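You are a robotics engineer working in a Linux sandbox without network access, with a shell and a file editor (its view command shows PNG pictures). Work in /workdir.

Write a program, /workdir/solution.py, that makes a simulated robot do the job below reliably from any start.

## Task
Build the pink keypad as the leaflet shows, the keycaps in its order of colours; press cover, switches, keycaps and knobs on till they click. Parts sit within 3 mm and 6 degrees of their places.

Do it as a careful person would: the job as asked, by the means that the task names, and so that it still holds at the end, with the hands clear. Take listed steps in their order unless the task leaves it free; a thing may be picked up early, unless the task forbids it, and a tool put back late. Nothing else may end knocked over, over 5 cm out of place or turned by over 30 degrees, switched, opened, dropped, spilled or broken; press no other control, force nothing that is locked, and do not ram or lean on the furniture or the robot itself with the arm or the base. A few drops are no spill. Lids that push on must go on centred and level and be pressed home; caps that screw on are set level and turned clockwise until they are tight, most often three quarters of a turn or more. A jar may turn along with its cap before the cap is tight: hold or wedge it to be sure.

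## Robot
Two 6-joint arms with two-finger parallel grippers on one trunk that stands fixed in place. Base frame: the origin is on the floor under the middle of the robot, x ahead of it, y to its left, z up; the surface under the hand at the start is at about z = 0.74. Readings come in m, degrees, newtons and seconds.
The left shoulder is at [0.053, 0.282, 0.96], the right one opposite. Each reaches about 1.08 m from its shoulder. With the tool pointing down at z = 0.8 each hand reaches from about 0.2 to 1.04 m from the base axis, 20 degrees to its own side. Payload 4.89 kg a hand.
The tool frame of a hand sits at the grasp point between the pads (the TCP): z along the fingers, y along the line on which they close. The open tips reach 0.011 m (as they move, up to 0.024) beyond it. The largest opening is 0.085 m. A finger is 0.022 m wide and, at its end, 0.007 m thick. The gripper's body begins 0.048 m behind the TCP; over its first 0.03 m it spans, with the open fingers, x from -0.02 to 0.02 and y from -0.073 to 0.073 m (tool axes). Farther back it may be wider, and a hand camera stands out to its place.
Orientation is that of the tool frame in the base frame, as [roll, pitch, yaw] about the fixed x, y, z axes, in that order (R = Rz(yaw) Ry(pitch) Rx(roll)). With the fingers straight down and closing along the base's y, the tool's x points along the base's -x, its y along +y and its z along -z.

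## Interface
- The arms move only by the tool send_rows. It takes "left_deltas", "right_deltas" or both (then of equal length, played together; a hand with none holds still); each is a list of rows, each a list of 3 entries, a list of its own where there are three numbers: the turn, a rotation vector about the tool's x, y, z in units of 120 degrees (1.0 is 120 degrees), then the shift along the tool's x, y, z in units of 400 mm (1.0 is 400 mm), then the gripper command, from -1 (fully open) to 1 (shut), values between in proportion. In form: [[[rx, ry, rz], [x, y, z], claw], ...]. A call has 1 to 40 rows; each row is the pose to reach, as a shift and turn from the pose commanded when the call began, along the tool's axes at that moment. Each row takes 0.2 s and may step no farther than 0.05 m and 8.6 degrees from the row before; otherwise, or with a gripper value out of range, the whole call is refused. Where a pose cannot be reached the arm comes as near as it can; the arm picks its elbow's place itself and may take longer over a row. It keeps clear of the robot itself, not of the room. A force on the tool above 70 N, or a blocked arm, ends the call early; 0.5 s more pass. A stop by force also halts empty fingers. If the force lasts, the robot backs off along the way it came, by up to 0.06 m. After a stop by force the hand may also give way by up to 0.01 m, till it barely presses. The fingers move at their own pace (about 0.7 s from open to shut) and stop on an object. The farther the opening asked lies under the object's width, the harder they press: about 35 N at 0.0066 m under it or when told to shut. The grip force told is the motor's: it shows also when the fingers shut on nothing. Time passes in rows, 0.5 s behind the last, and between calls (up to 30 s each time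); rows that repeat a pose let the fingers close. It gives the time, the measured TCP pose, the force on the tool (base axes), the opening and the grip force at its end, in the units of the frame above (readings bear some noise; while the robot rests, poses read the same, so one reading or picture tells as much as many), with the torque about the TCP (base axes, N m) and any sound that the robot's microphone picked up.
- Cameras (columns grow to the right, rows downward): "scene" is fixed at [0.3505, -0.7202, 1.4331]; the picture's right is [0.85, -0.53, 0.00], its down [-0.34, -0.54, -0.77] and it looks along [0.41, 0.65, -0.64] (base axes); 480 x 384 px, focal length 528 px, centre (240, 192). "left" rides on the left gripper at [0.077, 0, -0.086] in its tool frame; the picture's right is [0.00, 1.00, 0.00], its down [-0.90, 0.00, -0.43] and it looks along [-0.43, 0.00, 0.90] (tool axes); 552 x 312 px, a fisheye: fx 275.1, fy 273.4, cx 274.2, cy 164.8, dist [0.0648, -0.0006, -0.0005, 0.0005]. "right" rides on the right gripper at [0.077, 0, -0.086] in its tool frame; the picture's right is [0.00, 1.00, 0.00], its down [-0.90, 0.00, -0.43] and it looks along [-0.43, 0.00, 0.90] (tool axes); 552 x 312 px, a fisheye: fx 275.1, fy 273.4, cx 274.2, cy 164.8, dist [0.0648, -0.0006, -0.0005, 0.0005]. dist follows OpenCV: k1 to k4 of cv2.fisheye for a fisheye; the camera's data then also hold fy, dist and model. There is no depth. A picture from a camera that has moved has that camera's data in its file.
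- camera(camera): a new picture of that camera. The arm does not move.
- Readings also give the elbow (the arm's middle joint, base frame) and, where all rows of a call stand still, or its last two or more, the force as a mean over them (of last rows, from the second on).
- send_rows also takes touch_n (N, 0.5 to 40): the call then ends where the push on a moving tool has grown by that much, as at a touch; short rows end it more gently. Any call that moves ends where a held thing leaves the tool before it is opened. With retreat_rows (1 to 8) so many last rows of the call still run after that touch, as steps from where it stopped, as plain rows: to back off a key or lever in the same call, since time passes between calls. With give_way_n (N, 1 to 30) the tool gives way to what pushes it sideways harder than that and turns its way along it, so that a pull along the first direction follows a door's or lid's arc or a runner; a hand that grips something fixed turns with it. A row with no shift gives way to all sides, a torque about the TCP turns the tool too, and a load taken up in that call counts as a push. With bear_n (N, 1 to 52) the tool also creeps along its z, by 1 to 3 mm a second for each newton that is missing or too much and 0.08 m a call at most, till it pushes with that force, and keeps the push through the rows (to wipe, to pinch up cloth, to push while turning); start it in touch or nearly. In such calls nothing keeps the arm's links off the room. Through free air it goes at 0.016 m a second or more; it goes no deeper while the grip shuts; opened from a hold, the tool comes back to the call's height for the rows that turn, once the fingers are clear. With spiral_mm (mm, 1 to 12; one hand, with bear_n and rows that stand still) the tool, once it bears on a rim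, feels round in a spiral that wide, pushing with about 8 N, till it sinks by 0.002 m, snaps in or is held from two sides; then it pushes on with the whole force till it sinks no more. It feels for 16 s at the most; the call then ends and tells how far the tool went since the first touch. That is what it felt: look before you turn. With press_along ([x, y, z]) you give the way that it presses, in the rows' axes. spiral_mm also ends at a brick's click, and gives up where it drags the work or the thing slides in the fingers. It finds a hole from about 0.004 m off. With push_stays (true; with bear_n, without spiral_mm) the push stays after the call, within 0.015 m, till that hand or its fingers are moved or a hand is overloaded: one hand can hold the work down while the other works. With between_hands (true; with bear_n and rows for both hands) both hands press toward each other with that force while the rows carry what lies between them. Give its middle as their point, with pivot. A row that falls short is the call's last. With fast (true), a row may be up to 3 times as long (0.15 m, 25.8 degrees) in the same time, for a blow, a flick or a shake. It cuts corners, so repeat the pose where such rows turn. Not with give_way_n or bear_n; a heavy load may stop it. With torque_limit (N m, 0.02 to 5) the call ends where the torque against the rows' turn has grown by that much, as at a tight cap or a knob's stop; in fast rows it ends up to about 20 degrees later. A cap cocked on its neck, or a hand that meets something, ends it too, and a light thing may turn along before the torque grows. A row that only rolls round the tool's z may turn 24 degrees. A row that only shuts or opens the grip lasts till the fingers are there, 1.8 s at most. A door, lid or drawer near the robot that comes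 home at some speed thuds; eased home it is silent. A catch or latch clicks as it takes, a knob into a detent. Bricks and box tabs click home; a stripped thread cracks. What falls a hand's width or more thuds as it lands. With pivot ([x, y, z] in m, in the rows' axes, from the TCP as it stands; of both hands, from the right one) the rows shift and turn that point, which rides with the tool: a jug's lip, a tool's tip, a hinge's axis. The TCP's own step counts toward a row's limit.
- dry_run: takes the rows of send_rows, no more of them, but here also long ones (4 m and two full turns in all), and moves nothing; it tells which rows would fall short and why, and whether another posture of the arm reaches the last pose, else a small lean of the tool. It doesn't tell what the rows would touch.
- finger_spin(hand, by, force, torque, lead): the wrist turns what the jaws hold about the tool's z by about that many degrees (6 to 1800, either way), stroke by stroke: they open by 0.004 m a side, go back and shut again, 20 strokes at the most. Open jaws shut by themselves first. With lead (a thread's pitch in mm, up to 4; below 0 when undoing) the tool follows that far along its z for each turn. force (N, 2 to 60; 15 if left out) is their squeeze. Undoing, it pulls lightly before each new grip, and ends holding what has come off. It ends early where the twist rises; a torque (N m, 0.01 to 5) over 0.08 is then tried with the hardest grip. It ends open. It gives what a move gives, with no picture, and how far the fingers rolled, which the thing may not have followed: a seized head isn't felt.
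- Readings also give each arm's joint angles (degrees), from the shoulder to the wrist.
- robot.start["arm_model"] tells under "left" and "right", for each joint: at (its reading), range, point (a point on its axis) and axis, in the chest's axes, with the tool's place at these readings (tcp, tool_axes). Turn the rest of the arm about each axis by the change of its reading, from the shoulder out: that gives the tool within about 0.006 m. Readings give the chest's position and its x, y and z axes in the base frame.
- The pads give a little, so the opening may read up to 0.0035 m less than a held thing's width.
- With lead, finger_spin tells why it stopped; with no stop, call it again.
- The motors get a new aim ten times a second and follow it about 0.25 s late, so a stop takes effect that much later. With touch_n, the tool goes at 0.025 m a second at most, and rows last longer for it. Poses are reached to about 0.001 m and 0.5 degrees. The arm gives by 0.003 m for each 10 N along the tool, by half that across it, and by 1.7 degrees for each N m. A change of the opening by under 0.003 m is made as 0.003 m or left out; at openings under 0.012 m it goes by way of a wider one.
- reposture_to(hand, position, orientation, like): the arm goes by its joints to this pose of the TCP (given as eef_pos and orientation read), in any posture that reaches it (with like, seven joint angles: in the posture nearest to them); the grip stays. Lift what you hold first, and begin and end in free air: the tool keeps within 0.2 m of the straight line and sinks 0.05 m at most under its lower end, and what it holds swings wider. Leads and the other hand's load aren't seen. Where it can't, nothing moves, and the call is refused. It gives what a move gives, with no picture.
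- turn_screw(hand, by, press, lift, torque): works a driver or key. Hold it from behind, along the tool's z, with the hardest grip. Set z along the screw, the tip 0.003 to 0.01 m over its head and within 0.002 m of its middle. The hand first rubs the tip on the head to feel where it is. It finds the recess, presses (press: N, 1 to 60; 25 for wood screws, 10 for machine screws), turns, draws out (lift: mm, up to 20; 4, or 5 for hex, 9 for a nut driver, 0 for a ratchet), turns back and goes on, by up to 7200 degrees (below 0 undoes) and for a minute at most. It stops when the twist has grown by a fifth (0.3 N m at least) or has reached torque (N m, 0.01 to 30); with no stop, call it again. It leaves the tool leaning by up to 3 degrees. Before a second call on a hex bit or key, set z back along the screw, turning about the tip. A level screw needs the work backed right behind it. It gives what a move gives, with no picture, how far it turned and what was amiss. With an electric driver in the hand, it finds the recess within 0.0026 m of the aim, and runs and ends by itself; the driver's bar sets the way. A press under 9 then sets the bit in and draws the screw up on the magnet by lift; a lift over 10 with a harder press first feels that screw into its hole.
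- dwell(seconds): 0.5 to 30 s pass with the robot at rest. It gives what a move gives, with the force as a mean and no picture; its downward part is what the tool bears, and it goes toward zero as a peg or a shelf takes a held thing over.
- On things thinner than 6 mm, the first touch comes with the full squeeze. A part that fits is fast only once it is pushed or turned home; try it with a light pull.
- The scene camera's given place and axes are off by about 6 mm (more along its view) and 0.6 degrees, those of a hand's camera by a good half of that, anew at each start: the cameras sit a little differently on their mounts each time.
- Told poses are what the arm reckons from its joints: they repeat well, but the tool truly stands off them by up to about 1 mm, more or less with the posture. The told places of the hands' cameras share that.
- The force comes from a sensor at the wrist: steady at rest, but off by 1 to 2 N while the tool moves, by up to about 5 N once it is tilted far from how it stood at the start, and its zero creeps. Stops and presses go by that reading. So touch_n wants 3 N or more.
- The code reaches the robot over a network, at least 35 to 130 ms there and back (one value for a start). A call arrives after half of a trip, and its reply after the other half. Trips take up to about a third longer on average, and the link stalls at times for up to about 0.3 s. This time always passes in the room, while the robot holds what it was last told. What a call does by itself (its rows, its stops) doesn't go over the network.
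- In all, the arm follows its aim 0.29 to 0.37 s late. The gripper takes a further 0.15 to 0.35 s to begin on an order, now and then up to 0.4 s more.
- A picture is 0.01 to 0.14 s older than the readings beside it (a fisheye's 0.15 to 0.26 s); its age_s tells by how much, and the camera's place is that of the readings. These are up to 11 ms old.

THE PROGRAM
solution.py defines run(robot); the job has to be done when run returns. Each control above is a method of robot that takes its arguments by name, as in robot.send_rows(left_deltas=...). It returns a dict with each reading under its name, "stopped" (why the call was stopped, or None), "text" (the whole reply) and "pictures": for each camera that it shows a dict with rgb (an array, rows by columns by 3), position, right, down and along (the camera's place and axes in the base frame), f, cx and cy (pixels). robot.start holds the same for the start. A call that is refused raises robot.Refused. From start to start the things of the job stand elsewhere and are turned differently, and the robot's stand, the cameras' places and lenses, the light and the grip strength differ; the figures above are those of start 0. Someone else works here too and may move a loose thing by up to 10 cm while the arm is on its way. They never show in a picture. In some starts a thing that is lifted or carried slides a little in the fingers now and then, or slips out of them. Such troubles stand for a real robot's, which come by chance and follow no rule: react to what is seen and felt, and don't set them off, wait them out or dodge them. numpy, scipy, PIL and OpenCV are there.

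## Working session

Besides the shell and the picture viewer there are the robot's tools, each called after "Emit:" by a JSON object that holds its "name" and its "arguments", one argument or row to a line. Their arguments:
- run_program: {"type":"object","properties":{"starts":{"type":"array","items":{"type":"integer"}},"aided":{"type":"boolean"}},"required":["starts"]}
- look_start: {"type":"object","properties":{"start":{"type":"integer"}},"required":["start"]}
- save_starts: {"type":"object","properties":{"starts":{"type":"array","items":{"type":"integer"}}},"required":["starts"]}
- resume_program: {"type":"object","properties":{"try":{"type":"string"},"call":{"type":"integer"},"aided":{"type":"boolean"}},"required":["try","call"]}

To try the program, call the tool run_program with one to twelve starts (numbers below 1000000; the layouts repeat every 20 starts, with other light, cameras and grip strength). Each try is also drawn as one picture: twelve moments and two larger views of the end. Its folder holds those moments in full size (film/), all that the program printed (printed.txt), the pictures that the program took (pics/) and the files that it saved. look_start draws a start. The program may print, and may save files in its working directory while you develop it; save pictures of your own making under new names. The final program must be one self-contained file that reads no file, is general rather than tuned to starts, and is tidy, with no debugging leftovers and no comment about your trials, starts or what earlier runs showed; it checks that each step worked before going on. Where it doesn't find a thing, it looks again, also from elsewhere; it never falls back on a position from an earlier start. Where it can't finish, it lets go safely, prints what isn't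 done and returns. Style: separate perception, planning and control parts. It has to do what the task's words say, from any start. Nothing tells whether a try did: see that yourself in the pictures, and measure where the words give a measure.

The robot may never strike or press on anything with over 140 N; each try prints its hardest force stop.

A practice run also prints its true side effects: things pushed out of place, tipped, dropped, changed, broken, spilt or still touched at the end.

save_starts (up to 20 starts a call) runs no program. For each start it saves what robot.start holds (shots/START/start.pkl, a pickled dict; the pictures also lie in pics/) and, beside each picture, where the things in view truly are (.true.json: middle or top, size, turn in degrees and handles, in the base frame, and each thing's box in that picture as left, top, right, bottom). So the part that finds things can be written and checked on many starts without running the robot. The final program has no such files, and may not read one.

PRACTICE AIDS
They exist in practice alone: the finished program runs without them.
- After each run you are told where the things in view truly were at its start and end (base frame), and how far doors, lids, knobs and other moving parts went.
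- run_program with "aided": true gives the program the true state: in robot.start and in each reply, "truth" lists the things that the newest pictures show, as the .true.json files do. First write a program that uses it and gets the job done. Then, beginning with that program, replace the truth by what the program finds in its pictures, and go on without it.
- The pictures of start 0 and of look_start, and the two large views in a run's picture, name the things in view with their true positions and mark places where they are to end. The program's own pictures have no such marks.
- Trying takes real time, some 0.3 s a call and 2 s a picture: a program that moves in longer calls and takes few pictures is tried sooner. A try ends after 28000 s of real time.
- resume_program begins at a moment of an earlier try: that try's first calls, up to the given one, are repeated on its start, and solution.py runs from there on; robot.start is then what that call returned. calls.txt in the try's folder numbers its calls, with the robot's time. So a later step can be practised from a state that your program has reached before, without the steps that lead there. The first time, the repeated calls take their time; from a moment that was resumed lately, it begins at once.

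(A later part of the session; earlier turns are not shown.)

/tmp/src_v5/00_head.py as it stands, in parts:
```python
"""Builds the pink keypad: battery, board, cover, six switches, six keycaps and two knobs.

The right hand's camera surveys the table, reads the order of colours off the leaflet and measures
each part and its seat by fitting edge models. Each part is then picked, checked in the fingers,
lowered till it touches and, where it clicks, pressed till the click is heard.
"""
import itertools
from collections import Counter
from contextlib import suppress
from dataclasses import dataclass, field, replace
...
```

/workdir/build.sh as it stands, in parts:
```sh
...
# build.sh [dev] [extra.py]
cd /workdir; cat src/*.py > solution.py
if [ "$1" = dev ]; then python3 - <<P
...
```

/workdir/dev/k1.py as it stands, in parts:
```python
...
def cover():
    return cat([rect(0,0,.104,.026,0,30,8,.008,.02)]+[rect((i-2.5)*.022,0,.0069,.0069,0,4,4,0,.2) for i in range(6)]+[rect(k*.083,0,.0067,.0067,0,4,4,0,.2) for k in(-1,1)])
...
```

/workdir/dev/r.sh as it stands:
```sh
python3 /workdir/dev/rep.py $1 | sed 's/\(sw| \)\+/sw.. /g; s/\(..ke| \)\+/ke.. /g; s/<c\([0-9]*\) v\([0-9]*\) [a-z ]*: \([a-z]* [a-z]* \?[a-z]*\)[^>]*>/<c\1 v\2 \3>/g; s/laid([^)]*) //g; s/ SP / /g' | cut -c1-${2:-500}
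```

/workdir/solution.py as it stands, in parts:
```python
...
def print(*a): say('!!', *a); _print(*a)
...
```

```bash
cd /workdir && cat src/60_plan.py src/70_arm.py
```

```text
# ---------------------------------------------------------------------------------------------
# Planning: the steps of the leaflet
# ---------------------------------------------------------------------------------------------

@dataclass(frozen=True, eq=False)
class Step:
    part: Part
    seat: np.ndarray            # its pose in the case's frame
    width: float                # across the grip
    tips: float                 # height of the fingertips over its foot
    entry: float                # how far over its seat it can catch on a rim
    force: float = 0.0          # the push that clicks it home; 0 if it is only laid in
    shows: np.ndarray = None    # its edges that help to measure the keypad afterwards


CLICK_TRAVEL = 1.3


def steps_for(colours):
    return ([Step(BATTERY, shift(z=4.2), 18, 4.5, 5.0),
             Step(BOARD, shift(z=16.2), 12, 1.8, 4.0, shows=BOARD_EDGES),
             Step(COVER, shift(z=11.8), 52, 2.5, 3.0, 26, COVER_RIM)]
            + [Step(SWITCH, shift(x, 0, 18), 14.4, 5.6, 5.0, 13, SEATED_SWITCH) for x in KEY_PLACES]
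            + [Step(KEYCAPS[colour], shift(x, 0, 30), 18, 2.5, 3.5, 15, KEYCAP_EDGES)
               for colour, x in zip(colours, KEY_PLACES)]
            + [Step(KNOB, shift(x, 0, 27), 20, 4.5, 9.5, 20, KNOB_EDGES) for x in KNOB_PLACES])


def keypad_after(done):
    """The keypad as a part, as it looks once these steps are done."""
    if len(done) < 2:
        return CASE
    edges = [CASE_SHELL, moved(done[:3][-1].shows, done[:3][-1].seat)]
    if len(done) > 2:
        tops = {x: moved(KEY_HOLE if x in KEY_PLACES else KNOB_HOLE, done[2].seat @ shift(x))
                for x in KEY_PLACES + KNOB_PLACES}
        tops.update({round(step.seat[0, 3]): moved(step.shows, step.seat) for step in done[3:]})
        edges = [edges[1], *tops.values()]
    return replace(CASE, edges=np.vstack(edges), signs=FILLED_CASE_SIGNS, face=20)


def relief(done, points):
    """The keypad's height under these points of its frame, once these steps are done."""
    x, y = points[..., 0], abs(points[..., 1])
    rim = (abs(x) < 105) & (y < 27)
    inside = (abs(x) < 98) & (y < 20.5)
    heights = np.where(inside, (7.0, 14.7, 17.7, 22.8)[min(3, len(done))], rim * (22.8 if len(done) > 2 else 13.7))
    posts = [(at, 3, 36.2) for at in KNOB_PLACES if len(done) > 1]
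    posts += [(step.seat[0, 3], step.part.size[0], step.seat[2, 3] + step.part.size[2]) for step in done[3:]]
    for at, half, top in posts:
        heights = np.maximum(heights, top * ((abs(x - at) < half + 1) & (y < half + 1)))
    return heights


def keypad_block(keypad, done):
    """The corners of the keypad as it stands once these steps are done."""
    return apply(keypad, box_corners((-106, 106), (-28, 28), (0, 14 if len(done) < 2 else 28)))


def on_keypad(keypad, where, margin=2):
    return (abs(place(inv(keypad) @ where)[:2]) < np.add(CASE.size[:2], margin)).all()


# ---------------------------------------------------------------------------------------------
# Planning: poses and ways of the right hand
# ---------------------------------------------------------------------------------------------

DOWN = turn(y=180)
SHOULDER = np.array([60, -420, 960])
WRIST = (0, 0, -242)
REACH = 912
TRUNK = 170                     # the hand stays ahead of this x
ACROSS = 59                     # and the arm's heading below this, for the trunk's sake
CLEARANCE = 52
BEARABLE = 10                   # the most strain at which a grip is still tried
STEEPEST = (-58, 34)            # how far the hand can lean at the table, camera up and camera down

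HAND = np.vstack([box_corners((-11, 11), (-28, 28), (24,)), box_corners((-20, 20), (-68, 0, 68), (-48,)),
                  box_corners((50, 105), (-35, 35), (-65, -110)), box_corners((-55, 0, 55), (-55, 0, 55), (-160,))])

SURVEY = ((500, -360, -10), (660, -360, -10), (780, -360, 0), (760, -120, 0), (640, -120, -10),
          (480, -120, -10), (480, 120, -10), (640, 120, -10), (720, 100, 5))
CALIBRATION = ((80, 0, 190), (80, -25, 210), (0, 22, 210), (0, 0, 210), (0, 0, 160), (0, -25, 190),
               (-80, -25, 210), (-80, 0, 190))
ALL_ROUND = ((0, -25, 190), (0, 10, 200), (110, 10, 200), (-110, 10, 200), (55, 10, 200), (-55, 10, 200),
             (110, -25, 190), (-110, -25, 190))


def hand_at(x, y, z, yaw=0.0, lean=0.0):
    """The fingers point down, or by lean degrees ahead; at yaw 0 the camera is on the robot's side."""
    return flat(x, y, z, yaw) @ turn(y=-lean) @ DOWN


def heading(tool):
    return yaw_of(tool @ DOWN)


def ahead(tool, forward, left=0.0):
    """The pose shifted on the level, away from its camera's side and across."""
    return shift(*apply(turn(z=heading(tool)), (forward, left, 0))) @ tool


def watching(point, yaw, lean, distance):
    """The pose whose camera has the point in the middle of its picture."""
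    tool = hand_at(0, 0, 0, yaw, lean)
    return shift(*(point - apply(tool @ CAMERA_DRAWN, (0, 0, distance)))) @ tool


def stations(point, sights, terrain):
    """The poses for these sights of the point that there is room for."""
    poses = [lifted(watching(point, *sight), terrain.table) for sight in sights]
    return [tool for tool in poses if strain(tool, terrain) == 0]


def wrist_turn(tool):
    """The heading of the arm, and the tool's against it."""
    x, y, _ = apply(tool, WRIST) - SHOULDER
    pan = np.degrees(np.arctan2(y, x) - np.arcsin(min(1, 133 / np.hypot(x, y))))
    return pan, wrap(heading(tool) - pan)


def strain(tool, terrain, load=None):
    """0 for a pose that the arm reaches and that keeps clear of the leaflets, else how far it is from that."""
    points = apply(tool, HAND if load is None else np.vstack([HAND, load]))
    pan, twisted = wrist_turn(tool)
    excesses = (norm(apply(tool, WRIST) - SHOULDER) - REACH, 5 * (pan - ACROSS), abs(twisted) - 165,
                TRUNK - points[:, 0].min(), terrain.intrusion(points))
    return sum(max(0, excess) for excess in excesses)


def lifted(tool, table, load=None):
    """The pose raised till the hand and its load pass over all that lies on the table."""
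    points = HAND if load is None else np.vstack([HAND, load])
    return shift(z=max(0, table + CLEARANCE - apply(tool, points)[:, 2].min())) @ tool


def line(start, goal, stride=45.0):
    """Poses from start to goal, turning the way round that the wrist allows."""
    yaws = [sum(wrist_turn(tool)) for tool in (start, goal)]
    first, last = (turn(z=-yaw) @ pose(rotation=tool[:3, :3]) for yaw, tool in zip(yaws, (start, goal)))
    swing, way = rotation_vector(inv(first) @ last), place(goal) - place(start)
    count = int(max(norm(way) / stride, (abs(yaws[1] - yaws[0]) + norm(swing)) / 8)) + 1
    return [shift(*place(start) + way * share) @ turn(z=np.interp(share, (0, 1), yaws)) @ first @ turn(*swing * share)
            for share in np.arange(1, count + 1) / count]


def route(start, goal, terrain, load=None):
    """Poses that lead up from start, round the leaflets and down to goal."""
    ends = [lifted(tool, terrain.table, load) for tool in (start, goal)]
    routes = []
    for back in range(0, 400, 50):
        limit = max(start[0, 3], goal[0, 3]) - back
        corners = [start, ends[0], *(shift(x=min(0, limit - end[0, 3])) @ end for end in ends), ends[1], goal]
        poses = [tool for a, b in zip(corners, corners[1:]) if not np.allclose(a, b, atol=1e-3) for tool in line(a, b)]
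        halves = [tool for a, b in zip([start] + poses, poses) for tool in line(a, b, 15)]
        routes.append((round(max((strain(tool, terrain, load) for tool in halves), default=0)), back, poses))
        if routes[-1][0] == 0:
            break
    return min(routes)[2] or [goal]


def lookout(tool, terrain, load=None):
    """Where to look from at what lies under this pose: as nearly from straight above as there is room for."""
    high = lifted(tool, terrain.table, load)
    high = shift(z=max(0, terrain.table + 150 - (high @ CAMERA_DRAWN)[2, 3])) @ high
    return min((ahead(high, forward) for forward in (45, 30, 15, 0, -15)),
               key=lambda option: round(strain(option, terrain, load)))


def overhead(keypad, terrain, load=None):
    """Poses from which the keypad shows from above: from one end, twice from the side, from the other end."""
    first, last = (lifted(keypad @ turn(z=yaw) @ hand_at(20, -15, 110), terrain.table, load) for yaw in (0, 180))
    side = flat(*place(keypad), wrap(yaw_of(keypad) + 90, 180))
    return [first, *(lookout(side @ hand_at(0, y, 90), terrain, load) for y in (-55, 55)), last]


def grips(step, where):
    """The ways to take a part: the tool's pose, and how makeshift that is. After a leaning or
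    off-centre grip the part has to be set down and taken anew."""
    part, reach = step.part, fingertip(step.width)
    if part is BOARD:
        return [(where @ hand_at(x, 0, step.tips + reach, yaw), 0) for x in KNOB_PLACES for yaw in (-90, 90)]
    if part is COVER:
        return [(where @ hand_at(x, 0, step.tips + reach, yaw), 0.4 * abs(x))
                for x in (0, 30, -30, 55, -55) for yaw in (0, 180)]
    options = []
    for yaw in np.arange(0, 360, part.period or 15):
        options.append((where @ hand_at(0, 0, step.tips + reach, yaw), 0))
        for lean in (12, -12, 24, -24, 34, -34):
            tips = flat(0, 0, 2 + 11 * np.sin(np.radians(abs(lean))), yaw) @ hand_at(0.2 * lean, 0, 0, lean=lean)
            options.append((where @ tips @ shift(z=-reach), 8 + 0.3 * abs(lean)))
    return options


def finger_room(width):
    """Points in the tool's frame that have to be free for the open fingers."""
    aside = np.outer((-1, 1), width / 2 + np.arange(3, 17, 2)).ravel()
    return box_corners(np.arange(-12, 13, 3), aside, (fingertip(width) - 3,))


def best_grip(step, where, views, terrain, keypad, near):
    """The grip with room for the fingers and the least strain, here and for a long part also at its seat;
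    of equals, the one turned most like near."""
    fingers = finger_room(step.width)
    camera = box_corners((70, 85, 100), (-25, 0, 25), (-70,))

    def cost(option):
        tool, makeshift = option
        look = lookout(tool, terrain)
        crowded = 0.0 if step.part is BOARD else taken(views, apply(tool, fingers)).mean()
        if apply(tool, camera)[:, 2].min() < terrain.table + 55:
            crowded += 0.2 * taken(views, apply(tool, camera)).mean()
        poses = [tool, look] + [keypad @ step.seat @ inv(where) @ tool] * step.part.long
        return (150 * crowded + 3 * max(strain(each, terrain) for each in poses) - 0.05 * apart(look, tool)
                + makeshift + 0.01 * abs(wrap(heading(tool) - heading(near)))
                - 0.2 * tool[2, 3] * (step.part is BOARD))

    return min(grips(step, where), key=cost)


def in_fingers(step, seen):
    """The part's pose in the tool's frame once the pads have centred it and turned it square."""
    lean = np.degrees(np.arctan2(seen[0, 2], -seen[2, 2]))
    if step.part.long:
        square = DOWN @ turn(z=90 * round(yaw_of(DOWN @ seen) / 90))
        return shift(seen[0, 3], KNOB_PLACES[1] * round(seen[1, 3] / KNOB_PLACES[1]), seen[2, 3]) @ square
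    return shift(seen[0, 3], 0, seen[2, 3]) @ turn(y=-lean) @ DOWN


def best_seating(step, keypad, held, terrain):
    """The part's pose in the case's frame; of two like ones, that which shows the camera more of the keypad."""
    load = apply(held, step.part.corners)

    def cost(seat):
        tool = keypad @ seat @ inv(held)
        look = lookout(tool, terrain, load)
        return (3 * max(strain(tool, terrain, load), strain(look, terrain, load)) - 0.2 * apart(look, tool)
                + 0.05 * apart(tool @ CAMERA_DRAWN, keypad))

    return min((step.seat @ turn(z=yaw) for yaw in ((0,) if step.part.long else (0, 180))), key=cost)


def righting(held):
    """The lean that brings the held part nearest to upright, and the tilt that is then left."""
    tilts = {lean: tilt_of(hand_at(0, 0, 0, lean=lean) @ held) for lean in range(STEEPEST[0], STEEPEST[1] + 1, 2)}
    return min(tilts.items(), key=lambda item: item[1] + 0.1 * abs(item[0]))


def perched(part, where, table):
    """Whether the part lies on something other than the table."""
    return apply(where, part.body)[:, 2].min() > table + 4


def within_reach(where, terrain):
    """Whether the fingers can come at a small thing that lies here."""
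    return any(strain(hand_at(*place(where), yaw, lean) @ shift(z=-25), terrain) < BEARABLE
               for lean in (0, 20, -20, 34, -34) for yaw in range(0, 360, 30))


def rescue_grips(part, where, views, terrain, keypad, done):
    """The grips on a fallen part, each the tool's pose and the part's width in it. The first ones have
    room for the fingers, take the part deep and squarely, and let the hand right it most."""
    body, middle, high = apply(where, part.body), apply(where, part.middle), perched(part, where, terrain.table)

    def width_at(yaw):
        return np.ptp(apply(turn(z=-yaw), body)[:, 1])

    def judge(yaw, lean, aside):
        width = width_at(yaw)
        tool = hand_at(*middle, yaw, lean) @ shift(x=aside, z=4 - fingertip(width))
        fingers = np.vstack([apply(tool @ shift(z=back), finger_room(width)) for back in (3, -7, -17)])
        floor = np.maximum(terrain.table + relief(done, apply(inv(keypad), fingers)), body[:, 2].min())
        raised = max(0, (floor + 1 - fingers[:, 2]).max())
        tool = shift(z=raised) @ tool
        crowded = 0 if high else taken(views, apply(tool, finger_room(width))).mean()
        askew = width - width_at(yaw - wrap(yaw - narrowest, 90))
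        last_lean, tilt_left = righting(inv(tool) @ where)
        return (150 * crowded + 3 * strain(tool, terrain) + 15 * max(0, raised - 5) + 4 * askew + 0.3 * tilt_left
                + 0.1 * abs(lean) + 0.3 * abs(aside + last_lean / 12)), tool, width

    narrowest = min(range(0, 180, 2), key=width_at)
    yaws = narrowest + np.arange(0, 360, 90 if part is BATTERY else 15)
    options = itertools.product(yaws, (0,) if high else (0, 20, -20, 34, -34), (-9, -5, 0, 5, 9))
    return [option[1:] for option in sorted((judge(*option) for option in options), key=lambda option: option[0])]


def way_out(part, where, tool, views, terrain):
    """The shift by which the tool had best drag a part that is hemmed in: over bare ground, to where there is room."""
    frame, half = flat(*apply(where, part.middle)[:2], terrain.table + 3, yaw_of(where)), np.array(part.size[:2])
    points = box_corners(*(np.arange(-reach, reach, 3) for reach in half + 80), (0,))
    others = points[taken(views, apply(frame, points)) & (abs(points[:, :2]) > half + 6).any(1), :2]

    def cost(way):
        local = apply(inv(frame), place(way @ frame))[:2]
        swept, around = ((abs(others - share * local) - half).max(1) for share in (0.5, 1))
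        return 2 * (swept < 0).sum() + (around < 20).sum() + 10 * strain(way @ tool, terrain) + 0.2 * norm(local)

    return min((shift(*point) for length in (35, 60) for point in circle(length, 0, count=16)[:, :3]), key=cost)


def way_off(keypad, tool):
    """For a part on or beside the keypad, under this pose: the pose to touch it from, clear of the keys
    and of the cover's edge, and the shift that takes it well away."""
    local = place(inv(keypad) @ tool)[:2]
    beyond = abs(local) - CASE.size[:2]
    axis, gap = beyond.argmax(), beyond.max()
    outward = keypad[:3, axis] * np.copysign(1, local[axis])
    yaw = heading(tool) + wrap(yaw_of(keypad) + 90 * (axis == 0) - heading(tool), 180)
    aside = next((lane - gap for lane in (-8.5, 10) if 3 < lane - gap < 10), 3)
    return hand_at(*place(tool) + aside * outward, yaw), shift(*(35 - gap) * outward)


def way_home(part, where, seat, near):
    """For a part that has just missed its seat: the pose to touch its raised end from, and the shift past its place."""
    ends = [(x * part.size[0], 0, 1.5 if part is BOARD else part.size[2]) for x in (-0.6, 0.6)]
    end = max(ends, key=lambda end: apply(where, end)[2])
    miss = (apply(seat, end) - apply(where, end))[:2]
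    return hand_at(*apply(where, end) + (0, 0, fingertip(0)), heading(near)), shift(*miss * (1 + 2 / norm(miss)))


def free_spot(part, terrain, near):
    """A place with room for the part, close to near but well within reach and away from the leaflets."""
    x, y, _ = np.moveaxis(terrain.points, -1, 0)
    shortfall = ((max(80, part.size[0] + 40) - terrain.room).clip(0) + (x + 170 - terrain.foot(y, 100)).clip(0)
                 + (abs(np.hypot(x - SHOULDER[0], y - SHOULDER[1]) - 600) - 170).clip(0) + (400 - x).clip(0)
                 + (y - 80).clip(0))
    cost = 20 * shortfall + np.hypot(x - near[0], y - near[1])
    return terrain.points[np.unravel_index(cost.argmin(), cost.shape)]


def laying(part, held, width, spot, terrain, near):
    """The tool's pose that leaves the held part on the spot, as nearly upright as the hand can lean.
    A steep lean goes across the arm, which keeps the wrist high."""
    lean, load = righting(held)[0], apply(held, part.body)
    points = np.vstack([load, box_corners((-11, 11), (0,), (fingertip(width),))])
    footprint = apply(held, box_corners(np.linspace(-1, 1, 11), (-1, 0, 1), (0,)) * part.size)

    def lowered(tool):
        return shift(*spot - (*apply(tool @ held, part.middle)[:2], apply(tool, points)[:, 2].min())) @ tool

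    def cost(tool):
        return (3 * strain(tool, terrain, load) + (25 - terrain.room_at(apply(tool, footprint))).clip(0).max()
                + 0.01 * abs(wrap(heading(tool) - heading(near))))

    yaws = wrist_turn(hand_at(*spot))[0] + np.array([-90, 90]) if lean < -35 else heading(near) + np.arange(0, 360, 30)
    return min((lowered(hand_at(0, 0, 0, yaw, lean)) for yaw in yaws), key=cost)


# ---------------------------------------------------------------------------------------------
# Control
# ---------------------------------------------------------------------------------------------

GIVE = 0.5                      # mm by which the arm yields for each newton


class Mishap(Exception):
    """Something went wrong that another try may mend."""


class Blocked(Mishap):
    """Something lies where a part is to go."""


class Stuck(Exception):
    """The job can't go on."""


class Arm:
    """One arm with its gripper and camera. aim follows the pose that the robot was last told, load holds
    the corners of what the fingers grip, and parted is the tool's pose when that last left them."""

    def __init__(self, robot, side):
        self.robot, self.side, self.reply = robot, side, robot.start
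        self.aim, self.claw, self.mount = self.tool, -1.0, Mount()
        self.load, self.parted, self.clicked = None, None, False

    @property
    def tool(self):
        rotation = Rotation.from_euler('xyz', self.reply[self.side + '_orientation'], degrees=True)
        return pose(1000 * np.array(self.reply[self.side + '_eef_pos']), rotation.as_matrix())

    @property
    def opening(self):
        return 1000 * self.reply[self.side + '_grip_width']

    def height_over(self, goal):
        return self.tool[2, 3] - goal[2, 3]

    def listen(self, reply):
        self.clicked |= any(text.startswith('heard') and 'snap' in text for text in reply['text'].splitlines())
        return reply

    def look(self):
        picture = self.listen(self.robot.camera(camera=self.side))['pictures'][self.side]
        return View(picture, self.tool, self.opening, self.mount, self.load)

    def send(self, poses, **options):
        steps = [inv(self.aim) @ tool for tool in poses]
        rows = [[(rotation_vector(step) / 120).tolist(), (place(step) / 400).tolist(), self.claw] for step in steps]
        try:
            self.reply = self.listen(self.robot.send_rows(**{self.side + '_deltas': rows}, **options))
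        except self.robot.Refused as refusal:
            raise Mishap(f'a move was refused: {refusal}') from refusal
        self.aim = self.tool if self.reply['stopped'] else poses[-1]
        if self.load is not None and self.opening < 2.5:
            self.load, self.parted = None, self.tool
            raise Mishap('it slipped out of the fingers')

    def follow(self, poses, rest=3):
        """Move through free air, and rest for so many rows at the end."""
        poses = list(poses) + [poses[-1]] * rest
        while poses:
            steps = [inv(self.aim) @ tool for tool in poses[:40]]
            within = [norm(place(step)) < 395 and norm(rotation_vector(step)) < 118 for step in steps]
            count = (within + [False]).index(False)
            self.send(poses[:count])
            poses = poses[count:]
            if self.reply['stopped']:
                raise Mishap('the arm was stopped: ' + self.reply['stopped'])
        error = inv(self.aim) @ self.tool
        if norm(place(error)) > 12:
            self.aim = self.tool
            raise Mishap('the arm fell short')
        if rest:
            share = 1.0 if norm(place(error)) > 1.5 else 0.5
            self.aim = self.aim @ twist(share * np.r_[place(error), rotation_vector(error)])

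    def move(self, goal, rest=3):
        self.follow(line(self.aim, goal), rest)

    def settle(self, goal):
        """Come down to the goal, again if the arm stops beside it; very short moves are not followed well."""
        for _ in range(4):
            self.follow(line(self.aim, shift(z=6) @ goal) + [shift(z=6) @ goal, goal], 2)
            if apart(self.tool, goal) < 0.3 and abs(wrap(heading(self.tool) - heading(goal))) < 0.15:
                return

    def touch(self, goal, force=4.0, stride=1.5):
        """Move straight towards the goal till the push has grown by force. True if it did."""
        start, way = self.aim, place(goal) - place(self.aim)
        self.send(line(start, goal, max(stride, norm(way) / 39)), touch_n=force)
        if self.reply['stopped']:
            self.aim = shift(*way * ((place(self.tool) - place(start)) @ way) / (way @ way)) @ start
        return bool(self.reply['stopped'])

    def feel(self):
        """Circle on a rim till the load sinks in, then ease off."""
        self.send([self.aim] * 3, bear_n=8, spiral_mm=2.5)
        if not self.reply['stopped']:
            self.aim = shift(*-GIVE * np.array(self.reply[self.side + '_ft_force'])) @ self.tool
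            self.send([self.tool] * 2)

    def push(self, force):
        """From a light touch, push down with this force and ease off again."""
        start = self.aim
        if not self.touch(shift(z=-4 - GIVE * force) @ start, force):
            self.move(shift(z=self.height_over(start)) @ start, rest=0)

    def wipe(self, way):
        """From a light touch, bear down a little and shift sideways."""
        start = shift(z=-5 * GIVE) @ self.aim
        self.follow([start] + line(start, way @ start, min(4, norm(place(way)) / 12)), rest=0)

    def set_opening(self, opening):
        self.claw = float(np.clip(1 - 2 * opening / 85, -1, 1))

    def shut(self):
        self.set_opening(0)
        self.send([self.aim] * 3)

    def release(self, opening):
        if self.load is not None:
            self.load, self.parted = None, self.tool
        self.set_opening(opening)
        self.send([self.aim] * 2)
```

```bash
cd /workdir && python3 - <<'P'
import re,glob
p='src/00_head.py'
s=open(p).read()
i=s.index('import itertools')
s='''"""Builds the pink keypad: battery, board, cover, six switches, six keycaps and two knobs.

The right hand's camera surveys the table, reads the order of colours off the leaflet and measures
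each part and its seat by fitting edge models. The cover's two ends look alike; they are told apart
by feeling where a keycap catches on the loose cover. Each part is then picked, lowered till it
touches and, where it clicks, pressed till the click is heard. A part that is missed, dropped or
moved is sought anew and, if it has fallen over, stood upright before it is taken again.
"""
'''+s[i:]
open(p,'w').write(s)
for f in sorted(glob.glob('src/*.py')):
    t=open(f).read().strip('\n')+'\n'
    if not f.endswith('00_head.py'): t='\n\n'+t
    open(f,'w').write(t)
P
./build.sh; awk 'length>120{print FILENAME": "FNR}' solution.py; python3 -m pyflakes solution.py 2>&1 | head; python3 - <<'P'
import re,ast,collections
s=open('/workdir/solution.py').read()
t=ast.parse(s)
words=collections.Counter(re.findall(r'[A-Za-z_][A-Za-z_0-9]*',s))
names=set()
for n in ast.walk(t):
    if isinstance(n,(ast.FunctionDef,ast.ClassDef)): names.add(n.name)
    if isinstance(n,ast.Name) and isinstance(n.ctx,ast.Store): names.add(n.id)
    if isinstance(n,ast.Attribute) and isinstance(n.ctx,ast.Store): names.add(n.attr)
    if isinstance(n,ast.alias): names.add(n.asname or n.name)
print('once:',[n for n in names if words[n]<2])
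# unused args and locals
for f in ast.walk(t):
    if isinstance(f,ast.FunctionDef):
        loads={n.id for n in ast.walk(f) if isinstance(n,ast.Name) and isinstance(n.ctx,ast.Load)}
        st={n.id for n in ast.walk(f) if isinstance(n,ast.Name) and isinstance(n.ctx,ast.Store)}|{a.arg for a in f.args.args}
        u=[x for x in st-loads if x not in('_','self')]
        if u: print(f.name,u)
print(len(re.findall(r'\n{4,}',s)), [w for w in ('open(','truth','pickle','imwrite','debug') if w in s])
P
grep -n "print(" solution.py; grep -n "fit_held\|SOCKET\|GREY_FROM" solution.py
```

```text
1922 solution.py
python3.13: No module named pyflakes
once: []
0 []
1755:                print(f'{(self.handled or step).part.name}: {mishap}')
1917:            print(f'The {step.part.name} does not show in its place.')
1920:        print(f'Stopped because {trouble}. Not done: {", ".join(left) or "the last look"}.')
135:SOCKET = np.array([(x, y, 3) for x in range(-4, 5, 2) for y in (15, 18)])
257:GREY_FROM_TABLE = np.array([0.22, 0.12])
335:        return (tones - table - np.r_[GREY_FROM_TABLE, 0]).astype(np.float32)
344:        labels[np.hypot(red + GREY_FROM_TABLE[0], blue + GREY_FROM_TABLE[1]) < 0.115] = TABLE
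563:    turned = part is BOARD and mark_contrast(views, best.pose, SOCKET) < 0
614:def fit_held(view, part, held):
1641:            fit = fit_held(view, COVER, self.held)
```

```bash
cd /workdir && dev/r.sh 039 200 | head -80
```

```text
039_start110 ba| rest(board 0.78 749 6) rest(board 0.80 749 5) bo| F T co| sw.. S sw.. ke.. ke.. kn| kn| <c505 v123 END done 17 real 672>
039_start111 ba| rest(board 0.70 751 7) rest(board 0.72 752 8) NUDGE bo| rest(cover 0.77 740 1) F T rest(cover 0.78 740 1) co| sw.. sw.. sw.. ke.. none(v104) S ke.. kn| kn| <c522 v129 END done 17 real
039_start112 ba| rest(board 0.62 749 0) rest(board 0.66 751 1) bo| rest(cover 0.49 740 1) rest(cover 0.70 740 1) F T rest(cover 0.48 740 3) rest(cover 0.72 741 1) co| sw.. sw.. none(v87) none(v88) ke.
039_start113 ba| bo| F T co| sw.. sw.. sw.. sw.. none(v75) none(v76) ke.. kn| kn| <c487 v112 END done 17 real 623>
039_start114 ba| rest(board 0.85 753 7) rest(board 0.86 753 7) bo| T F PRESST co| sw.. sw.. sw.. none(v77) none(v78) ke.. ke.. kn| kn| <c508 v114 END done 17 real 662>
039_start115 ba| bo| F T co| sw.. sw.. none(v80) ke.. kn| kn| <c489 v116 END done 17 real 645>
039_start116 ba| bo| T F co| sw.. sw.. sw.. none(v73) ke.. kn| kn| <c493 v109 END done 17 real 642>
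039_start117 ba| bo| T F co| 
  DROP(c177) <c177 v50 it slipped out> S n3 [T.35 t0/e1 t0 v63] sw.. sw.. sw.. ke.. kn| kn| <c547 v135 END done 17 real 699>
039_start118 ba| bo| F T co| sw.. sw.. sw.. ke.. kn| kn| <c493 v112 END done 17 real 659>
039_start119 ba| rest(board 0.65 739 2) <c91 v37 met something> S rest(board 0.66 738 2) rest(board 0.79 740 0) bo| rest(cover 0.66 741 2) T F rest(cover 0.67 741 3) co| sw.. none(v101) ke.. kn| kn| <
```

Emit:
{"name": "run_program", "arguments": {
  "starts": [120,121,122,123,124,125,126,127,128,129]
}}

```text
start 120: the program ran to its end; ended at 878 s after 557 calls; force stops 0; side effects: none; picture: runs/040_start120/film.png
truly, at the start (base frame, m): keypad case middle [0.704, -0.101, 0.75], turned -88.0 degrees; keypad battery middle [0.728, -0.279, 0.745], turned -3.0 degrees; keypad board middle [0.531, 0.033, 0.75], turned -145.0 degrees; keypad cover middle [0.62, -0.1, 0.746], turned -90.0 degrees; key switch middle [0.655, 0.107, 0.748], turned 141.0 degrees; white keycap middle [0.505, -0.113, 0.745], turned 86.0 degrees; key switch middle [0.706, 0.045, 0.748], turned 89.0 degrees; yellow keycap middle [0.547, -0.111, 0.745], turned 161.0 degrees; key switch middle [0.672, 0.063, 0.748], turned -24.0 degrees; teal keycap middle [0.931, -0.373, 0.745], turned -1.0 degrees; key switch middle [0.829, 0.213, 0.748], turned -95.0 degrees; purple keycap middle [0.682, -0.336, 0.745], turned 155.0 degrees; key switch middle [0.768, -0.027, 0.748], turned -71.0 degrees; red keycap middle [0.555, -0.066, 0.745], turned 157.0 degrees; key switch middle [0.752, 0.071, 0.748], turned -104.0 degrees; green keycap middle [0.779, -0.212, 0.745], turned 73.0 degrees
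truly, at the end (base frame, m): keypad case middle [0.704, -0.101, 0.75], turned -88.0 degrees; keypad battery middle [0.707, -0.101, 0.75], turned -88.0 degrees; keypad board middle [0.707, -0.101, 0.766], turned -88.0 degrees; keypad cover middle [0.707, -0.101, 0.758], turned -88.0 degrees; key switch middle [0.707, -0.09, 0.766], turned -177.0 degrees; white keycap middle [0.705, -0.046, 0.775], turned -93.0 degrees; key switch middle [0.706, -0.068, 0.766], turned 92.0 degrees; yellow keycap middle [0.706, -0.068, 0.775], turned -100.0 degrees; key switch middle [0.707, -0.112, 0.766], turned -178.0 degrees; teal keycap middle [0.707, -0.09, 0.775], turned 31.0 degrees; key switch middle [0.708, -0.134, 0.766], turned -88.0 degrees; purple keycap middle [0.707, -0.112, 0.775], turned -23.0 degrees; key switch middle [0.705, -0.046, 0.766], turned -88.0 degrees; red keycap middle [0.708, -0.134, 0.775], turned 159.0 degrees; key switch middle [0.709, -0.156, 0.766], turned -88.0 degrees; green keycap middle [0.709, -0.156, 0.775], turned 75.0 degrees
yellow keycap: it slipped out of the fingers

start 121: the program ran to its end; ended at 885 s after 512 calls; force stops 0; side effects: none; picture: runs/040_start121/film.png
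truly, at the start (base frame, m): keypad case middle [0.661, -0.071, 0.75], turned -91.0 degrees; keypad battery middle [0.409, -0.23, 0.745], turned 129.0 degrees; keypad board middle [0.468, -0.046, 0.759], turned -111.0 degrees; keypad cover middle [0.587, -0.079, 0.746], turned -91.0 degrees; key switch middle [0.734, -0.105, 0.748], turned -24.0 degrees; white keycap middle [0.686, -0.296, 0.745], turned 42.0 degrees; key switch middle [0.782, -0.052, 0.748], turned -72.0 degrees; yellow keycap middle [0.798, -0.301, 0.745], turned 5.0 degrees; key switch middle [0.62, 0.21, 0.748], turned -177.0 degrees; teal keycap middle [0.833, -0.346, 0.745], turned 145.0 degrees; key switch middle [0.386, 0.063, 0.748], turned -160.0 degrees; purple keycap middle [0.619, -0.256, 0.745], turned 84.0 degrees; key switch middle [0.717, 0.082, 0.748], turned 43.0 degrees; red keycap middle [0.676, -0.218, 0.745], turned 104.0 degrees; green keycap middle [0.7, -0.369, 0.745], turned 30.0 degrees; silver knob middle [0.743, -0.191, 0.748], turned 45.0 degrees
truly, at the end (base frame, m): keypad case middle [0.663, -0.073, 0.75], turned -91.0 degrees; keypad battery middle [0.666, -0.072, 0.75], turned 89.0 degrees; keypad board middle [0.666, -0.073, 0.766], turned -90.0 degrees; keypad cover middle [0.666, -0.073, 0.758], turned -91.0 degrees; key switch middle [0.665, -0.106, 0.766], turned -2.0 degrees; white keycap middle [0.667, -0.018, 0.775], turned -139.0 degrees; key switch middle [0.667, -0.04, 0.766], turned -91.0 degrees; yellow keycap middle [0.667, -0.04, 0.775], turned 95.0 degrees; key switch middle [0.666, -0.062, 0.766], turned 179.0 degrees; teal keycap middle [0.666, -0.062, 0.775], turned -126.0 degrees; key switch middle [0.666, -0.084, 0.766], turned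 -1.0 degrees; purple keycap middle [0.666, -0.084, 0.775], turned -98.0 degrees; key switch middle [0.667, -0.018, 0.766], turned -1.0 degrees; red keycap middle [0.665, -0.106, 0.775], turned 118.0 degrees; key switch middle [0.665, -0.128, 0.766], turned -91.0 degrees; green keycap middle [0.665, -0.128, 0.775], turned 29.0 degrees

start 122: the program ran to its end; ended at 799 s after 520 calls; force stops 0; side effects: none; picture: runs/040_start122/film.png
truly, at the start (base frame, m): keypad case middle [0.692, -0.068, 0.75], turned -94.0 degrees; keypad battery middle [0.786, -0.266, 0.745], turned 0.0 degrees; keypad board middle [0.492, 0.187, 0.757], turned -167.0 degrees; keypad cover middle [0.492, 0.006, 0.746], turned 79.0 degrees; key switch middle [0.719, -0.26, 0.748], turned 137.0 degrees; white keycap middle [0.986, -0.302, 0.745], turned -14.0 degrees; key switch middle [0.816, -0.06, 0.748], turned -14.0 degrees; yellow keycap middle [0.59, -0.267, 0.745], turned -85.0 degrees; key switch middle [0.747, 0.084, 0.748], turned 32.0 degrees; teal keycap middle [0.798, -0.205, 0.745], turned -157.0 degrees; key switch middle [0.547, 0.17, 0.748], turned -38.0 degrees; purple keycap middle [0.851, -0.292, 0.745], turned 115.0 degrees; key switch middle [0.495, 0.163, 0.748], turned 12.0 degrees; red keycap middle [0.616, -0.143, 0.745], turned 38.0 degrees; key switch middle [0.503, 0.288, 0.748], turned 115.0 degrees; green keycap middle [0.753, -0.221, 0.745], turned -89.0 degrees
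truly, at the end (base frame, m): keypad case middle [0.694, -0.067, 0.75], turned -95.0 degrees; keypad battery middle [0.697, -0.067, 0.75], turned -95.0 degrees; keypad board middle [0.696, -0.067, 0.766], turned -95.0 degrees; keypad cover middle [0.697, -0.067, 0.758], turned -95.0 degrees; key switch middle [0.701, -0.012, 0.766], turned -5.0 degrees; white keycap middle [0.701, -0.012, 0.775], turned 85.0 degrees; key switch middle [0.699, -0.034, 0.766], turned -5.0 degrees; yellow keycap middle [0.699, -0.034, 0.775], turned -101.0 degrees; key switch middle [0.696, -0.078, 0.766], turned 175.0 degrees; teal keycap middle [0.698, -0.056, 0.775], turned -162.0 degrees; key switch middle [0.694, -0.1, 0.766], turned -96.0 degrees; purple keycap middle [0.696, -0.078, 0.775], turned -100.0 degrees; key switch middle [0.692, -0.122, 0.766], turned -5.0 degrees; red keycap middle [0.694, -0.1, 0.775], turned 33.0 degrees; key switch middle [0.698, -0.056, 0.766], turned 85.0 degrees; green keycap middle [0.692, -0.122, 0.775], turned -94.0 degrees

start 123: the program ran to its end; ended at 756 s after 485 calls; force stops 0; side effects: none; picture: runs/040_start123/film.png
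truly, at the start (base frame, m): keypad case middle [0.752, -0.12, 0.75], turned -86.0 degrees; keypad battery middle [0.94, -0.377, 0.745], turned -160.0 degrees; keypad board middle [0.722, 0.099, 0.753], turned -19.0 degrees; keypad cover middle [0.671, -0.079, 0.746], turned -90.0 degrees; key switch middle [0.834, -0.054, 0.748], turned -157.0 degrees; white keycap middle [0.578, -0.122, 0.745], turned 97.0 degrees; key switch middle [0.523, 0.114, 0.748], turned 89.0 degrees; yellow keycap middle [0.752, -0.34, 0.745], turned 167.0 degrees; key switch middle [0.728, 0.194, 0.748], turned -18.0 degrees; teal keycap middle [0.865, -0.115, 0.745], turned 167.0 degrees; key switch middle [0.575, -0.233, 0.748], turned -112.0 degrees; purple keycap middle [0.837, -0.255, 0.745], turned -10.0 degrees; key switch middle [0.67, 0.157, 0.748], turned 40.0 degrees; red keycap middle [0.714, -0.385, 0.745], turned 82.0 degrees; key switch middle [0.847, -0.188, 0.748], turned -85.0 degrees; green keycap middle [0.845, -0.356, 0.745], turned 106.0 degrees
truly, at the end (base frame, m): keypad case middle [0.753, -0.12, 0.75], turned -86.0 degrees; keypad battery middle [0.756, -0.119, 0.75], turned -86.0 degrees; keypad board middle [0.756, -0.119, 0.766], turned -86.0 degrees; keypad cover middle [0.755, -0.119, 0.758], turned -86.0 degrees; key switch middle [0.759, -0.174, 0.766], turned -176.0 degrees; white keycap middle [0.752, -0.065, 0.775], turned -80.0 degrees; key switch middle [0.752, -0.065, 0.766], turned 94.0 degrees; yellow keycap middle [0.753, -0.086, 0.775], turned 170.0 degrees; key switch middle [0.755, -0.108, 0.766], turned -86.0 degrees; teal keycap middle [0.755, -0.108, 0.775], turned -174.0 degrees; key switch middle [0.753, -0.086, 0.766], turned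 -86.0 degrees; purple keycap middle [0.756, -0.13, 0.775], turned 174.0 degrees; key switch middle [0.757, -0.152, 0.766], turned -86.0 degrees; red keycap middle [0.757, -0.152, 0.775], turned 85.0 degrees; key switch middle [0.756, -0.13, 0.766], turned 94.0 degrees; green keycap middle [0.759, -0.174, 0.775], turned 95.0 degrees

start 124: the program ran to its end; ended at 770 s after 493 calls; force stops 0; side effects: none; picture: runs/040_start124/film.png
truly, at the start (base frame, m): keypad case middle [0.759, -0.054, 0.75], turned 89.0 degrees; keypad battery middle [0.746, -0.206, 0.745], turned -108.0 degrees; keypad board middle [0.67, 0.166, 0.75], turned -179.0 degrees; keypad cover middle [0.554, -0.062, 0.746], turned -8.0 degrees; key switch middle [0.703, 0.062, 0.748], turned 133.0 degrees; white keycap middle [0.85, -0.268, 0.745], turned 64.0 degrees; key switch middle [0.841, 0.16, 0.748], turned 52.0 degrees; yellow keycap middle [0.675, -0.271, 0.745], turned -41.0 degrees; key switch middle [0.863, -0.073, 0.748], turned 157.0 degrees; teal keycap middle [0.721, -0.307, 0.745], turned 30.0 degrees; key switch middle [0.631, 0.086, 0.748], turned -139.0 degrees; purple keycap middle [0.95, -0.383, 0.745], turned -91.0 degrees; key switch middle [0.674, -0.143, 0.748], turned 177.0 degrees; red keycap middle [0.881, -0.343, 0.745], turned 108.0 degrees; key switch middle [0.696, 0.019, 0.748], turned -87.0 degrees; green keycap middle [0.58, -0.164, 0.745], turned -30.0 degrees
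truly, at the end (base frame, m): keypad case middle [0.76, -0.054, 0.75], turned 89.0 degrees; keypad battery middle [0.757, -0.054, 0.75], turned -91.0 degrees; keypad board middle [0.757, -0.054, 0.766], turned 89.0 degrees; keypad cover middle [0.757, -0.054, 0.758], turned 89.0 degrees; key switch middle [0.757, -0.065, 0.766], turned 89.0 degrees; white keycap middle [0.757, -0.109, 0.775], turned -118.0 degrees; key switch middle [0.758, 0.001, 0.766], turned 179.0 degrees; yellow keycap middle [0.757, -0.087, 0.775], turned -125.0 degrees; teal keycap middle [0.757, -0.065, 0.775], turned 29.0 degrees; key switch middle [0.757, -0.087, 0.766], turned 179.0 degrees; purple keycap middle [0.758, -0.043, 0.775], turned -123.0 degrees; key switch middle [0.757, -0.109, 0.766], turned 179.0 degrees; red keycap middle [0.758, -0.021, 0.775], turned 167.0 degrees; key switch middle [0.758, -0.043, 0.766], turned 89.0 degrees; green keycap middle [0.758, 0.001, 0.775], turned -32.0 degrees; silver knob middle [0.756, -0.137, 0.775], turned -95.0 degrees

start 125: the program ran to its end; ended at 814 s after 510 calls; force stops 0; side effects: none; picture: runs/040_start125/film.png
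truly, at the start (base frame, m): keypad case middle [0.593, -0.134, 0.75], turned -92.0 degrees; keypad battery middle [0.675, -0.343, 0.745], turned 27.0 degrees; keypad board middle [0.446, 0.09, 0.75], turned 179.0 degrees; keypad cover middle [0.409, -0.152, 0.746], turned -105.0 degrees; key switch middle [0.57, 0.067, 0.748], turned 165.0 degrees; white keycap middle [0.615, -0.289, 0.745], turned 140.0 degrees; key switch middle [0.663, 0.116, 0.748], turned 145.0 degrees; yellow keycap middle [0.546, -0.382, 0.745], turned 76.0 degrees; key switch middle [0.523, -0.041, 0.748], turned 165.0 degrees; teal keycap middle [0.662, -0.026, 0.745], turned 153.0 degrees; key switch middle [0.632, 0.157, 0.748], turned 90.0 degrees; purple keycap middle [0.667, -0.451, 0.745], turned -121.0 degrees; key switch middle [0.71, 0.112, 0.748], turned 148.0 degrees; red keycap middle [0.691, -0.133, 0.745], turned -123.0 degrees; key switch middle [0.582, 0.002, 0.748], turned -137.0 degrees; green keycap middle [0.483, -0.382, 0.745], turned 126.0 degrees
truly, at the end (base frame, m): keypad case middle [0.594, -0.133, 0.75], turned -92.0 degrees; keypad battery middle [0.597, -0.133, 0.75], turned -92.0 degrees; keypad board middle [0.596, -0.132, 0.766], turned -91.0 degrees; keypad cover middle [0.596, -0.133, 0.758], turned -92.0 degrees; key switch middle [0.598, -0.078, 0.766], turned 178.0 degrees; white keycap middle [0.598, -0.078, 0.775], turned -42.0 degrees; key switch middle [0.597, -0.122, 0.766], turned 178.0 degrees; yellow keycap middle [0.597, -0.1, 0.775], turned 58.0 degrees; key switch middle [0.597, -0.1, 0.766], turned 178.0 degrees; teal keycap middle [0.597, -0.122, 0.775], turned 151.0 degrees; key switch middle [0.596, -0.144, 0.766], turned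 -92.0 degrees; purple keycap middle [0.596, -0.144, 0.775], turned 56.0 degrees; key switch middle [0.595, -0.188, 0.766], turned 178.0 degrees; red keycap middle [0.595, -0.166, 0.775], turned -125.0 degrees; key switch middle [0.595, -0.166, 0.766], turned 178.0 degrees; green keycap middle [0.595, -0.188, 0.775], turned 124.0 degrees

start 126: the program ran to its end; ended at 721 s after 479 calls; force stops 0; side effects: none; picture: runs/040_start126/film.png
truly, at the start (base frame, m): keypad case middle [0.685, -0.091, 0.75], turned 91.0 degrees; keypad battery middle [0.785, -0.262, 0.745], turned -14.0 degrees; keypad board middle [0.751, 0.131, 0.754], turned -58.0 degrees; keypad cover middle [0.493, 0.172, 0.746], turned 124.0 degrees; key switch middle [0.491, -0.04, 0.748], turned 70.0 degrees; white keycap middle [0.452, -0.306, 0.745], turned 102.0 degrees; key switch middle [0.651, 0.224, 0.748], turned 65.0 degrees; yellow keycap middle [0.602, 0.013, 0.745], turned -175.0 degrees; key switch middle [0.456, -0.037, 0.748], turned 156.0 degrees; teal keycap middle [0.574, -0.313, 0.745], turned 8.0 degrees; key switch middle [0.555, 0.042, 0.748], turned -144.0 degrees; purple keycap middle [0.46, -0.133, 0.745], turned -155.0 degrees; key switch middle [0.531, -0.008, 0.748], turned 170.0 degrees; red keycap middle [0.791, -0.038, 0.745], turned 171.0 degrees; key switch middle [0.575, -0.087, 0.748], turned -21.0 degrees; green keycap middle [0.657, -0.353, 0.745], turned 73.0 degrees
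truly, at the end (base frame, m): keypad case middle [0.685, -0.091, 0.75], turned 91.0 degrees; keypad battery middle [0.683, -0.091, 0.75], turned -89.0 degrees; keypad board middle [0.683, -0.091, 0.766], turned 91.0 degrees; keypad cover middle [0.683, -0.091, 0.758], turned 91.0 degrees; key switch middle [0.683, -0.08, 0.766], turned -89.0 degrees; white keycap middle [0.684, -0.146, 0.775], turned -78.0 degrees; key switch middle [0.682, -0.036, 0.766], turned 1.0 degrees; yellow keycap middle [0.684, -0.124, 0.775], turned 39.0 degrees; key switch middle [0.682, -0.058, 0.766], turned -179.0 degrees; teal keycap middle [0.683, -0.102, 0.775], turned 9.0 degrees; key switch middle [0.683, -0.102, 0.766], turned -179.0 degrees; purple keycap middle [0.683, -0.08, 0.775], turned 26.0 degrees; key switch middle [0.684, -0.124, 0.766], turned -179.0 degrees; red keycap middle [0.682, -0.058, 0.775], turned 157.0 degrees; key switch middle [0.684, -0.146, 0.766], turned -179.0 degrees; green keycap middle [0.682, -0.036, 0.775], turned 76.0 degrees

start 127: the program ran to its end; ended at 805 s after 531 calls; force stops 0; side effects: none; picture: runs/040_start127/film.png
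truly, at the start (base frame, m): keypad case middle [0.609, -0.129, 0.75], turned -86.0 degrees; keypad battery middle [0.716, -0.167, 0.745], turned 40.0 degrees; keypad board middle [0.455, 0.017, 0.75], turned 18.0 degrees; keypad cover middle [0.526, -0.171, 0.746], turned -89.0 degrees; key switch middle [0.505, 0.177, 0.748], turned 152.0 degrees; white keycap middle [0.758, -0.274, 0.745], turned 38.0 degrees; key switch middle [0.389, -0.158, 0.748], turned 164.0 degrees; yellow keycap middle [0.625, -0.353, 0.745], turned -71.0 degrees; key switch middle [0.73, -0.118, 0.748], turned 175.0 degrees; teal keycap middle [0.42, -0.279, 0.745], turned -123.0 degrees; key switch middle [0.391, -0.195, 0.748], turned 154.0 degrees; purple keycap middle [0.878, -0.41, 0.745], turned 18.0 degrees; key switch middle [0.405, -0.112, 0.748], turned -40.0 degrees; red keycap middle [0.725, -0.442, 0.745], turned -128.0 degrees; key switch middle [0.564, 0.108, 0.748], turned 55.0 degrees; green keycap middle [0.449, -0.158, 0.745], turned -157.0 degrees
truly, at the end (base frame, m): keypad case middle [0.609, -0.129, 0.75], turned -87.0 degrees; keypad battery middle [0.612, -0.129, 0.75], turned -87.0 degrees; keypad board middle [0.612, -0.13, 0.766], turned -87.0 degrees; keypad cover middle [0.612, -0.129, 0.758], turned -87.0 degrees; key switch middle [0.609, -0.074, 0.766], turned -176.0 degrees; white keycap middle [0.609, -0.074, 0.775], turned 146.0 degrees; key switch middle [0.614, -0.162, 0.766], turned -176.0 degrees; yellow keycap middle [0.61, -0.096, 0.775], turned -66.0 degrees; key switch middle [0.612, -0.14, 0.766], turned 4.0 degrees; teal keycap middle [0.611, -0.118, 0.775], turned -119.0 degrees; key switch middle [0.611, -0.118, 0.766], turned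 -176.0 degrees; purple keycap middle [0.612, -0.14, 0.775], turned -159.0 degrees; key switch middle [0.61, -0.096, 0.766], turned 3.0 degrees; red keycap middle [0.614, -0.162, 0.775], turned -124.0 degrees; key switch middle [0.615, -0.184, 0.766], turned 94.0 degrees; green keycap middle [0.615, -0.184, 0.775], turned 116.0 degrees

start 128: the program ran to its end; ended at 826 s after 515 calls; force stops 0; side effects: none; picture: runs/040_start128/film.png
truly, at the start (base frame, m): keypad case middle [0.647, -0.01, 0.75], turned 88.0 degrees; keypad battery middle [0.694, -0.161, 0.745], turned -8.0 degrees; keypad board middle [0.672, 0.18, 0.75], turned -170.0 degrees; keypad cover middle [0.491, -0.165, 0.746], turned 59.0 degrees; key switch middle [0.493, 0.056, 0.748], turned 123.0 degrees; white keycap middle [0.678, -0.232, 0.745], turned -11.0 degrees; key switch middle [0.564, 0.08, 0.748], turned 50.0 degrees; yellow keycap middle [0.64, -0.352, 0.745], turned 162.0 degrees; key switch middle [0.446, -0.025, 0.748], turned 119.0 degrees; teal keycap middle [0.612, -0.217, 0.745], turned -54.0 degrees; key switch middle [0.664, 0.226, 0.748], turned -92.0 degrees; purple keycap middle [0.745, -0.073, 0.745], turned 163.0 degrees; key switch middle [0.697, 0.224, 0.748], turned -13.0 degrees; red keycap middle [0.483, -0.299, 0.745], turned -132.0 degrees; key switch middle [0.451, 0.173, 0.748], turned 130.0 degrees; green keycap middle [0.777, -0.237, 0.745], turned 153.0 degrees
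truly, at the end (base frame, m): keypad case middle [0.647, -0.009, 0.75], turned 89.0 degrees; keypad battery middle [0.644, -0.01, 0.75], turned -91.0 degrees; keypad board middle [0.644, -0.01, 0.766], turned 89.0 degrees; keypad cover middle [0.645, -0.009, 0.758], turned 89.0 degrees; key switch middle [0.645, 0.002, 0.766], turned -91.0 degrees; white keycap middle [0.644, -0.064, 0.775], turned 168.0 degrees; key switch middle [0.646, 0.046, 0.766], turned 89.0 degrees; yellow keycap middle [0.644, -0.042, 0.775], turned -51.0 degrees; key switch middle [0.644, -0.064, 0.766], turned -91.0 degrees; teal keycap middle [0.644, -0.02, 0.775], turned -56.0 degrees; key switch middle [0.644, -0.02, 0.766], turned -91.0 degrees; purple keycap middle [0.645, 0.002, 0.775], turned -3.0 degrees; key switch middle [0.645, 0.024, 0.766], turned 179.0 degrees; red keycap middle [0.645, 0.024, 0.775], turned -133.0 degrees; key switch middle [0.644, -0.042, 0.766], turned 89.0 degrees; green keycap middle [0.646, 0.046, 0.775], turned 152.0 degrees

start 129: the program ran to its end; ended at 1188 s after 706 calls; force stops 0; side effects: none; picture: runs/040_start129/film.png
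truly, at the start (base frame, m): keypad case middle [0.784, -0.144, 0.75], turned -88.0 degrees; keypad battery middle [0.854, -0.396, 0.745], turned -144.0 degrees; keypad board middle [0.558, 0.001, 0.75], turned -88.0 degrees; keypad cover middle [0.67, -0.149, 0.746], turned -88.0 degrees; key switch middle [0.614, 0.02, 0.748], turned 44.0 degrees; white keycap middle [0.865, -0.128, 0.745], turned -171.0 degrees; key switch middle [0.675, -0.002, 0.748], turned 147.0 degrees; yellow keycap middle [0.583, -0.335, 0.745], turned 79.0 degrees; key switch middle [0.623, 0.098, 0.748], turned 64.0 degrees; teal keycap middle [0.84, -0.306, 0.745], turned 99.0 degrees; key switch middle [0.789, 0.053, 0.748], turned -19.0 degrees; purple keycap middle [0.693, -0.303, 0.745], turned -151.0 degrees; key switch middle [0.807, 0.137, 0.748], turned -104.0 degrees; red keycap middle [0.734, 0.025, 0.745], turned -170.0 degrees; key switch middle [0.595, -0.038, 0.748], turned 169.0 degrees; green keycap middle [0.648, -0.299, 0.745], turned 90.0 degrees
truly, at the end (base frame, m): keypad case middle [0.787, -0.145, 0.75], turned -88.0 degrees; keypad battery middle [0.789, -0.145, 0.75], turned 92.0 degrees; keypad board middle [0.789, -0.145, 0.766], turned -88.0 degrees; keypad cover middle [0.789, -0.145, 0.758], turned -88.0 degrees; key switch middle [0.789, -0.134, 0.766], turned 3.0 degrees; white keycap middle [0.787, -0.09, 0.775], turned 11.0 degrees; key switch middle [0.79, -0.156, 0.766], turned 2.0 degrees; yellow keycap middle [0.788, -0.112, 0.775], turned 84.0 degrees; key switch middle [0.787, -0.09, 0.766], turned 92.0 degrees; teal keycap middle [0.789, -0.134, 0.775], turned 71.0 degrees; key switch middle [0.791, -0.2, 0.766], turned 2.0 degrees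; purple keycap middle [0.79, -0.156, 0.775], turned 32.0 degrees; key switch middle [0.79, -0.178, 0.766], turned -87.0 degrees; red keycap middle [0.79, -0.178, 0.775], turned -168.0 degrees; key switch middle [0.788, -0.112, 0.766], turned -177.0 degrees; green keycap middle [0.791, -0.2, 0.775], turned 92.0 degrees
board: it slipped out of the fingers
switch: it slipped out of the fingers
knob: it slipped out of the fingers
```

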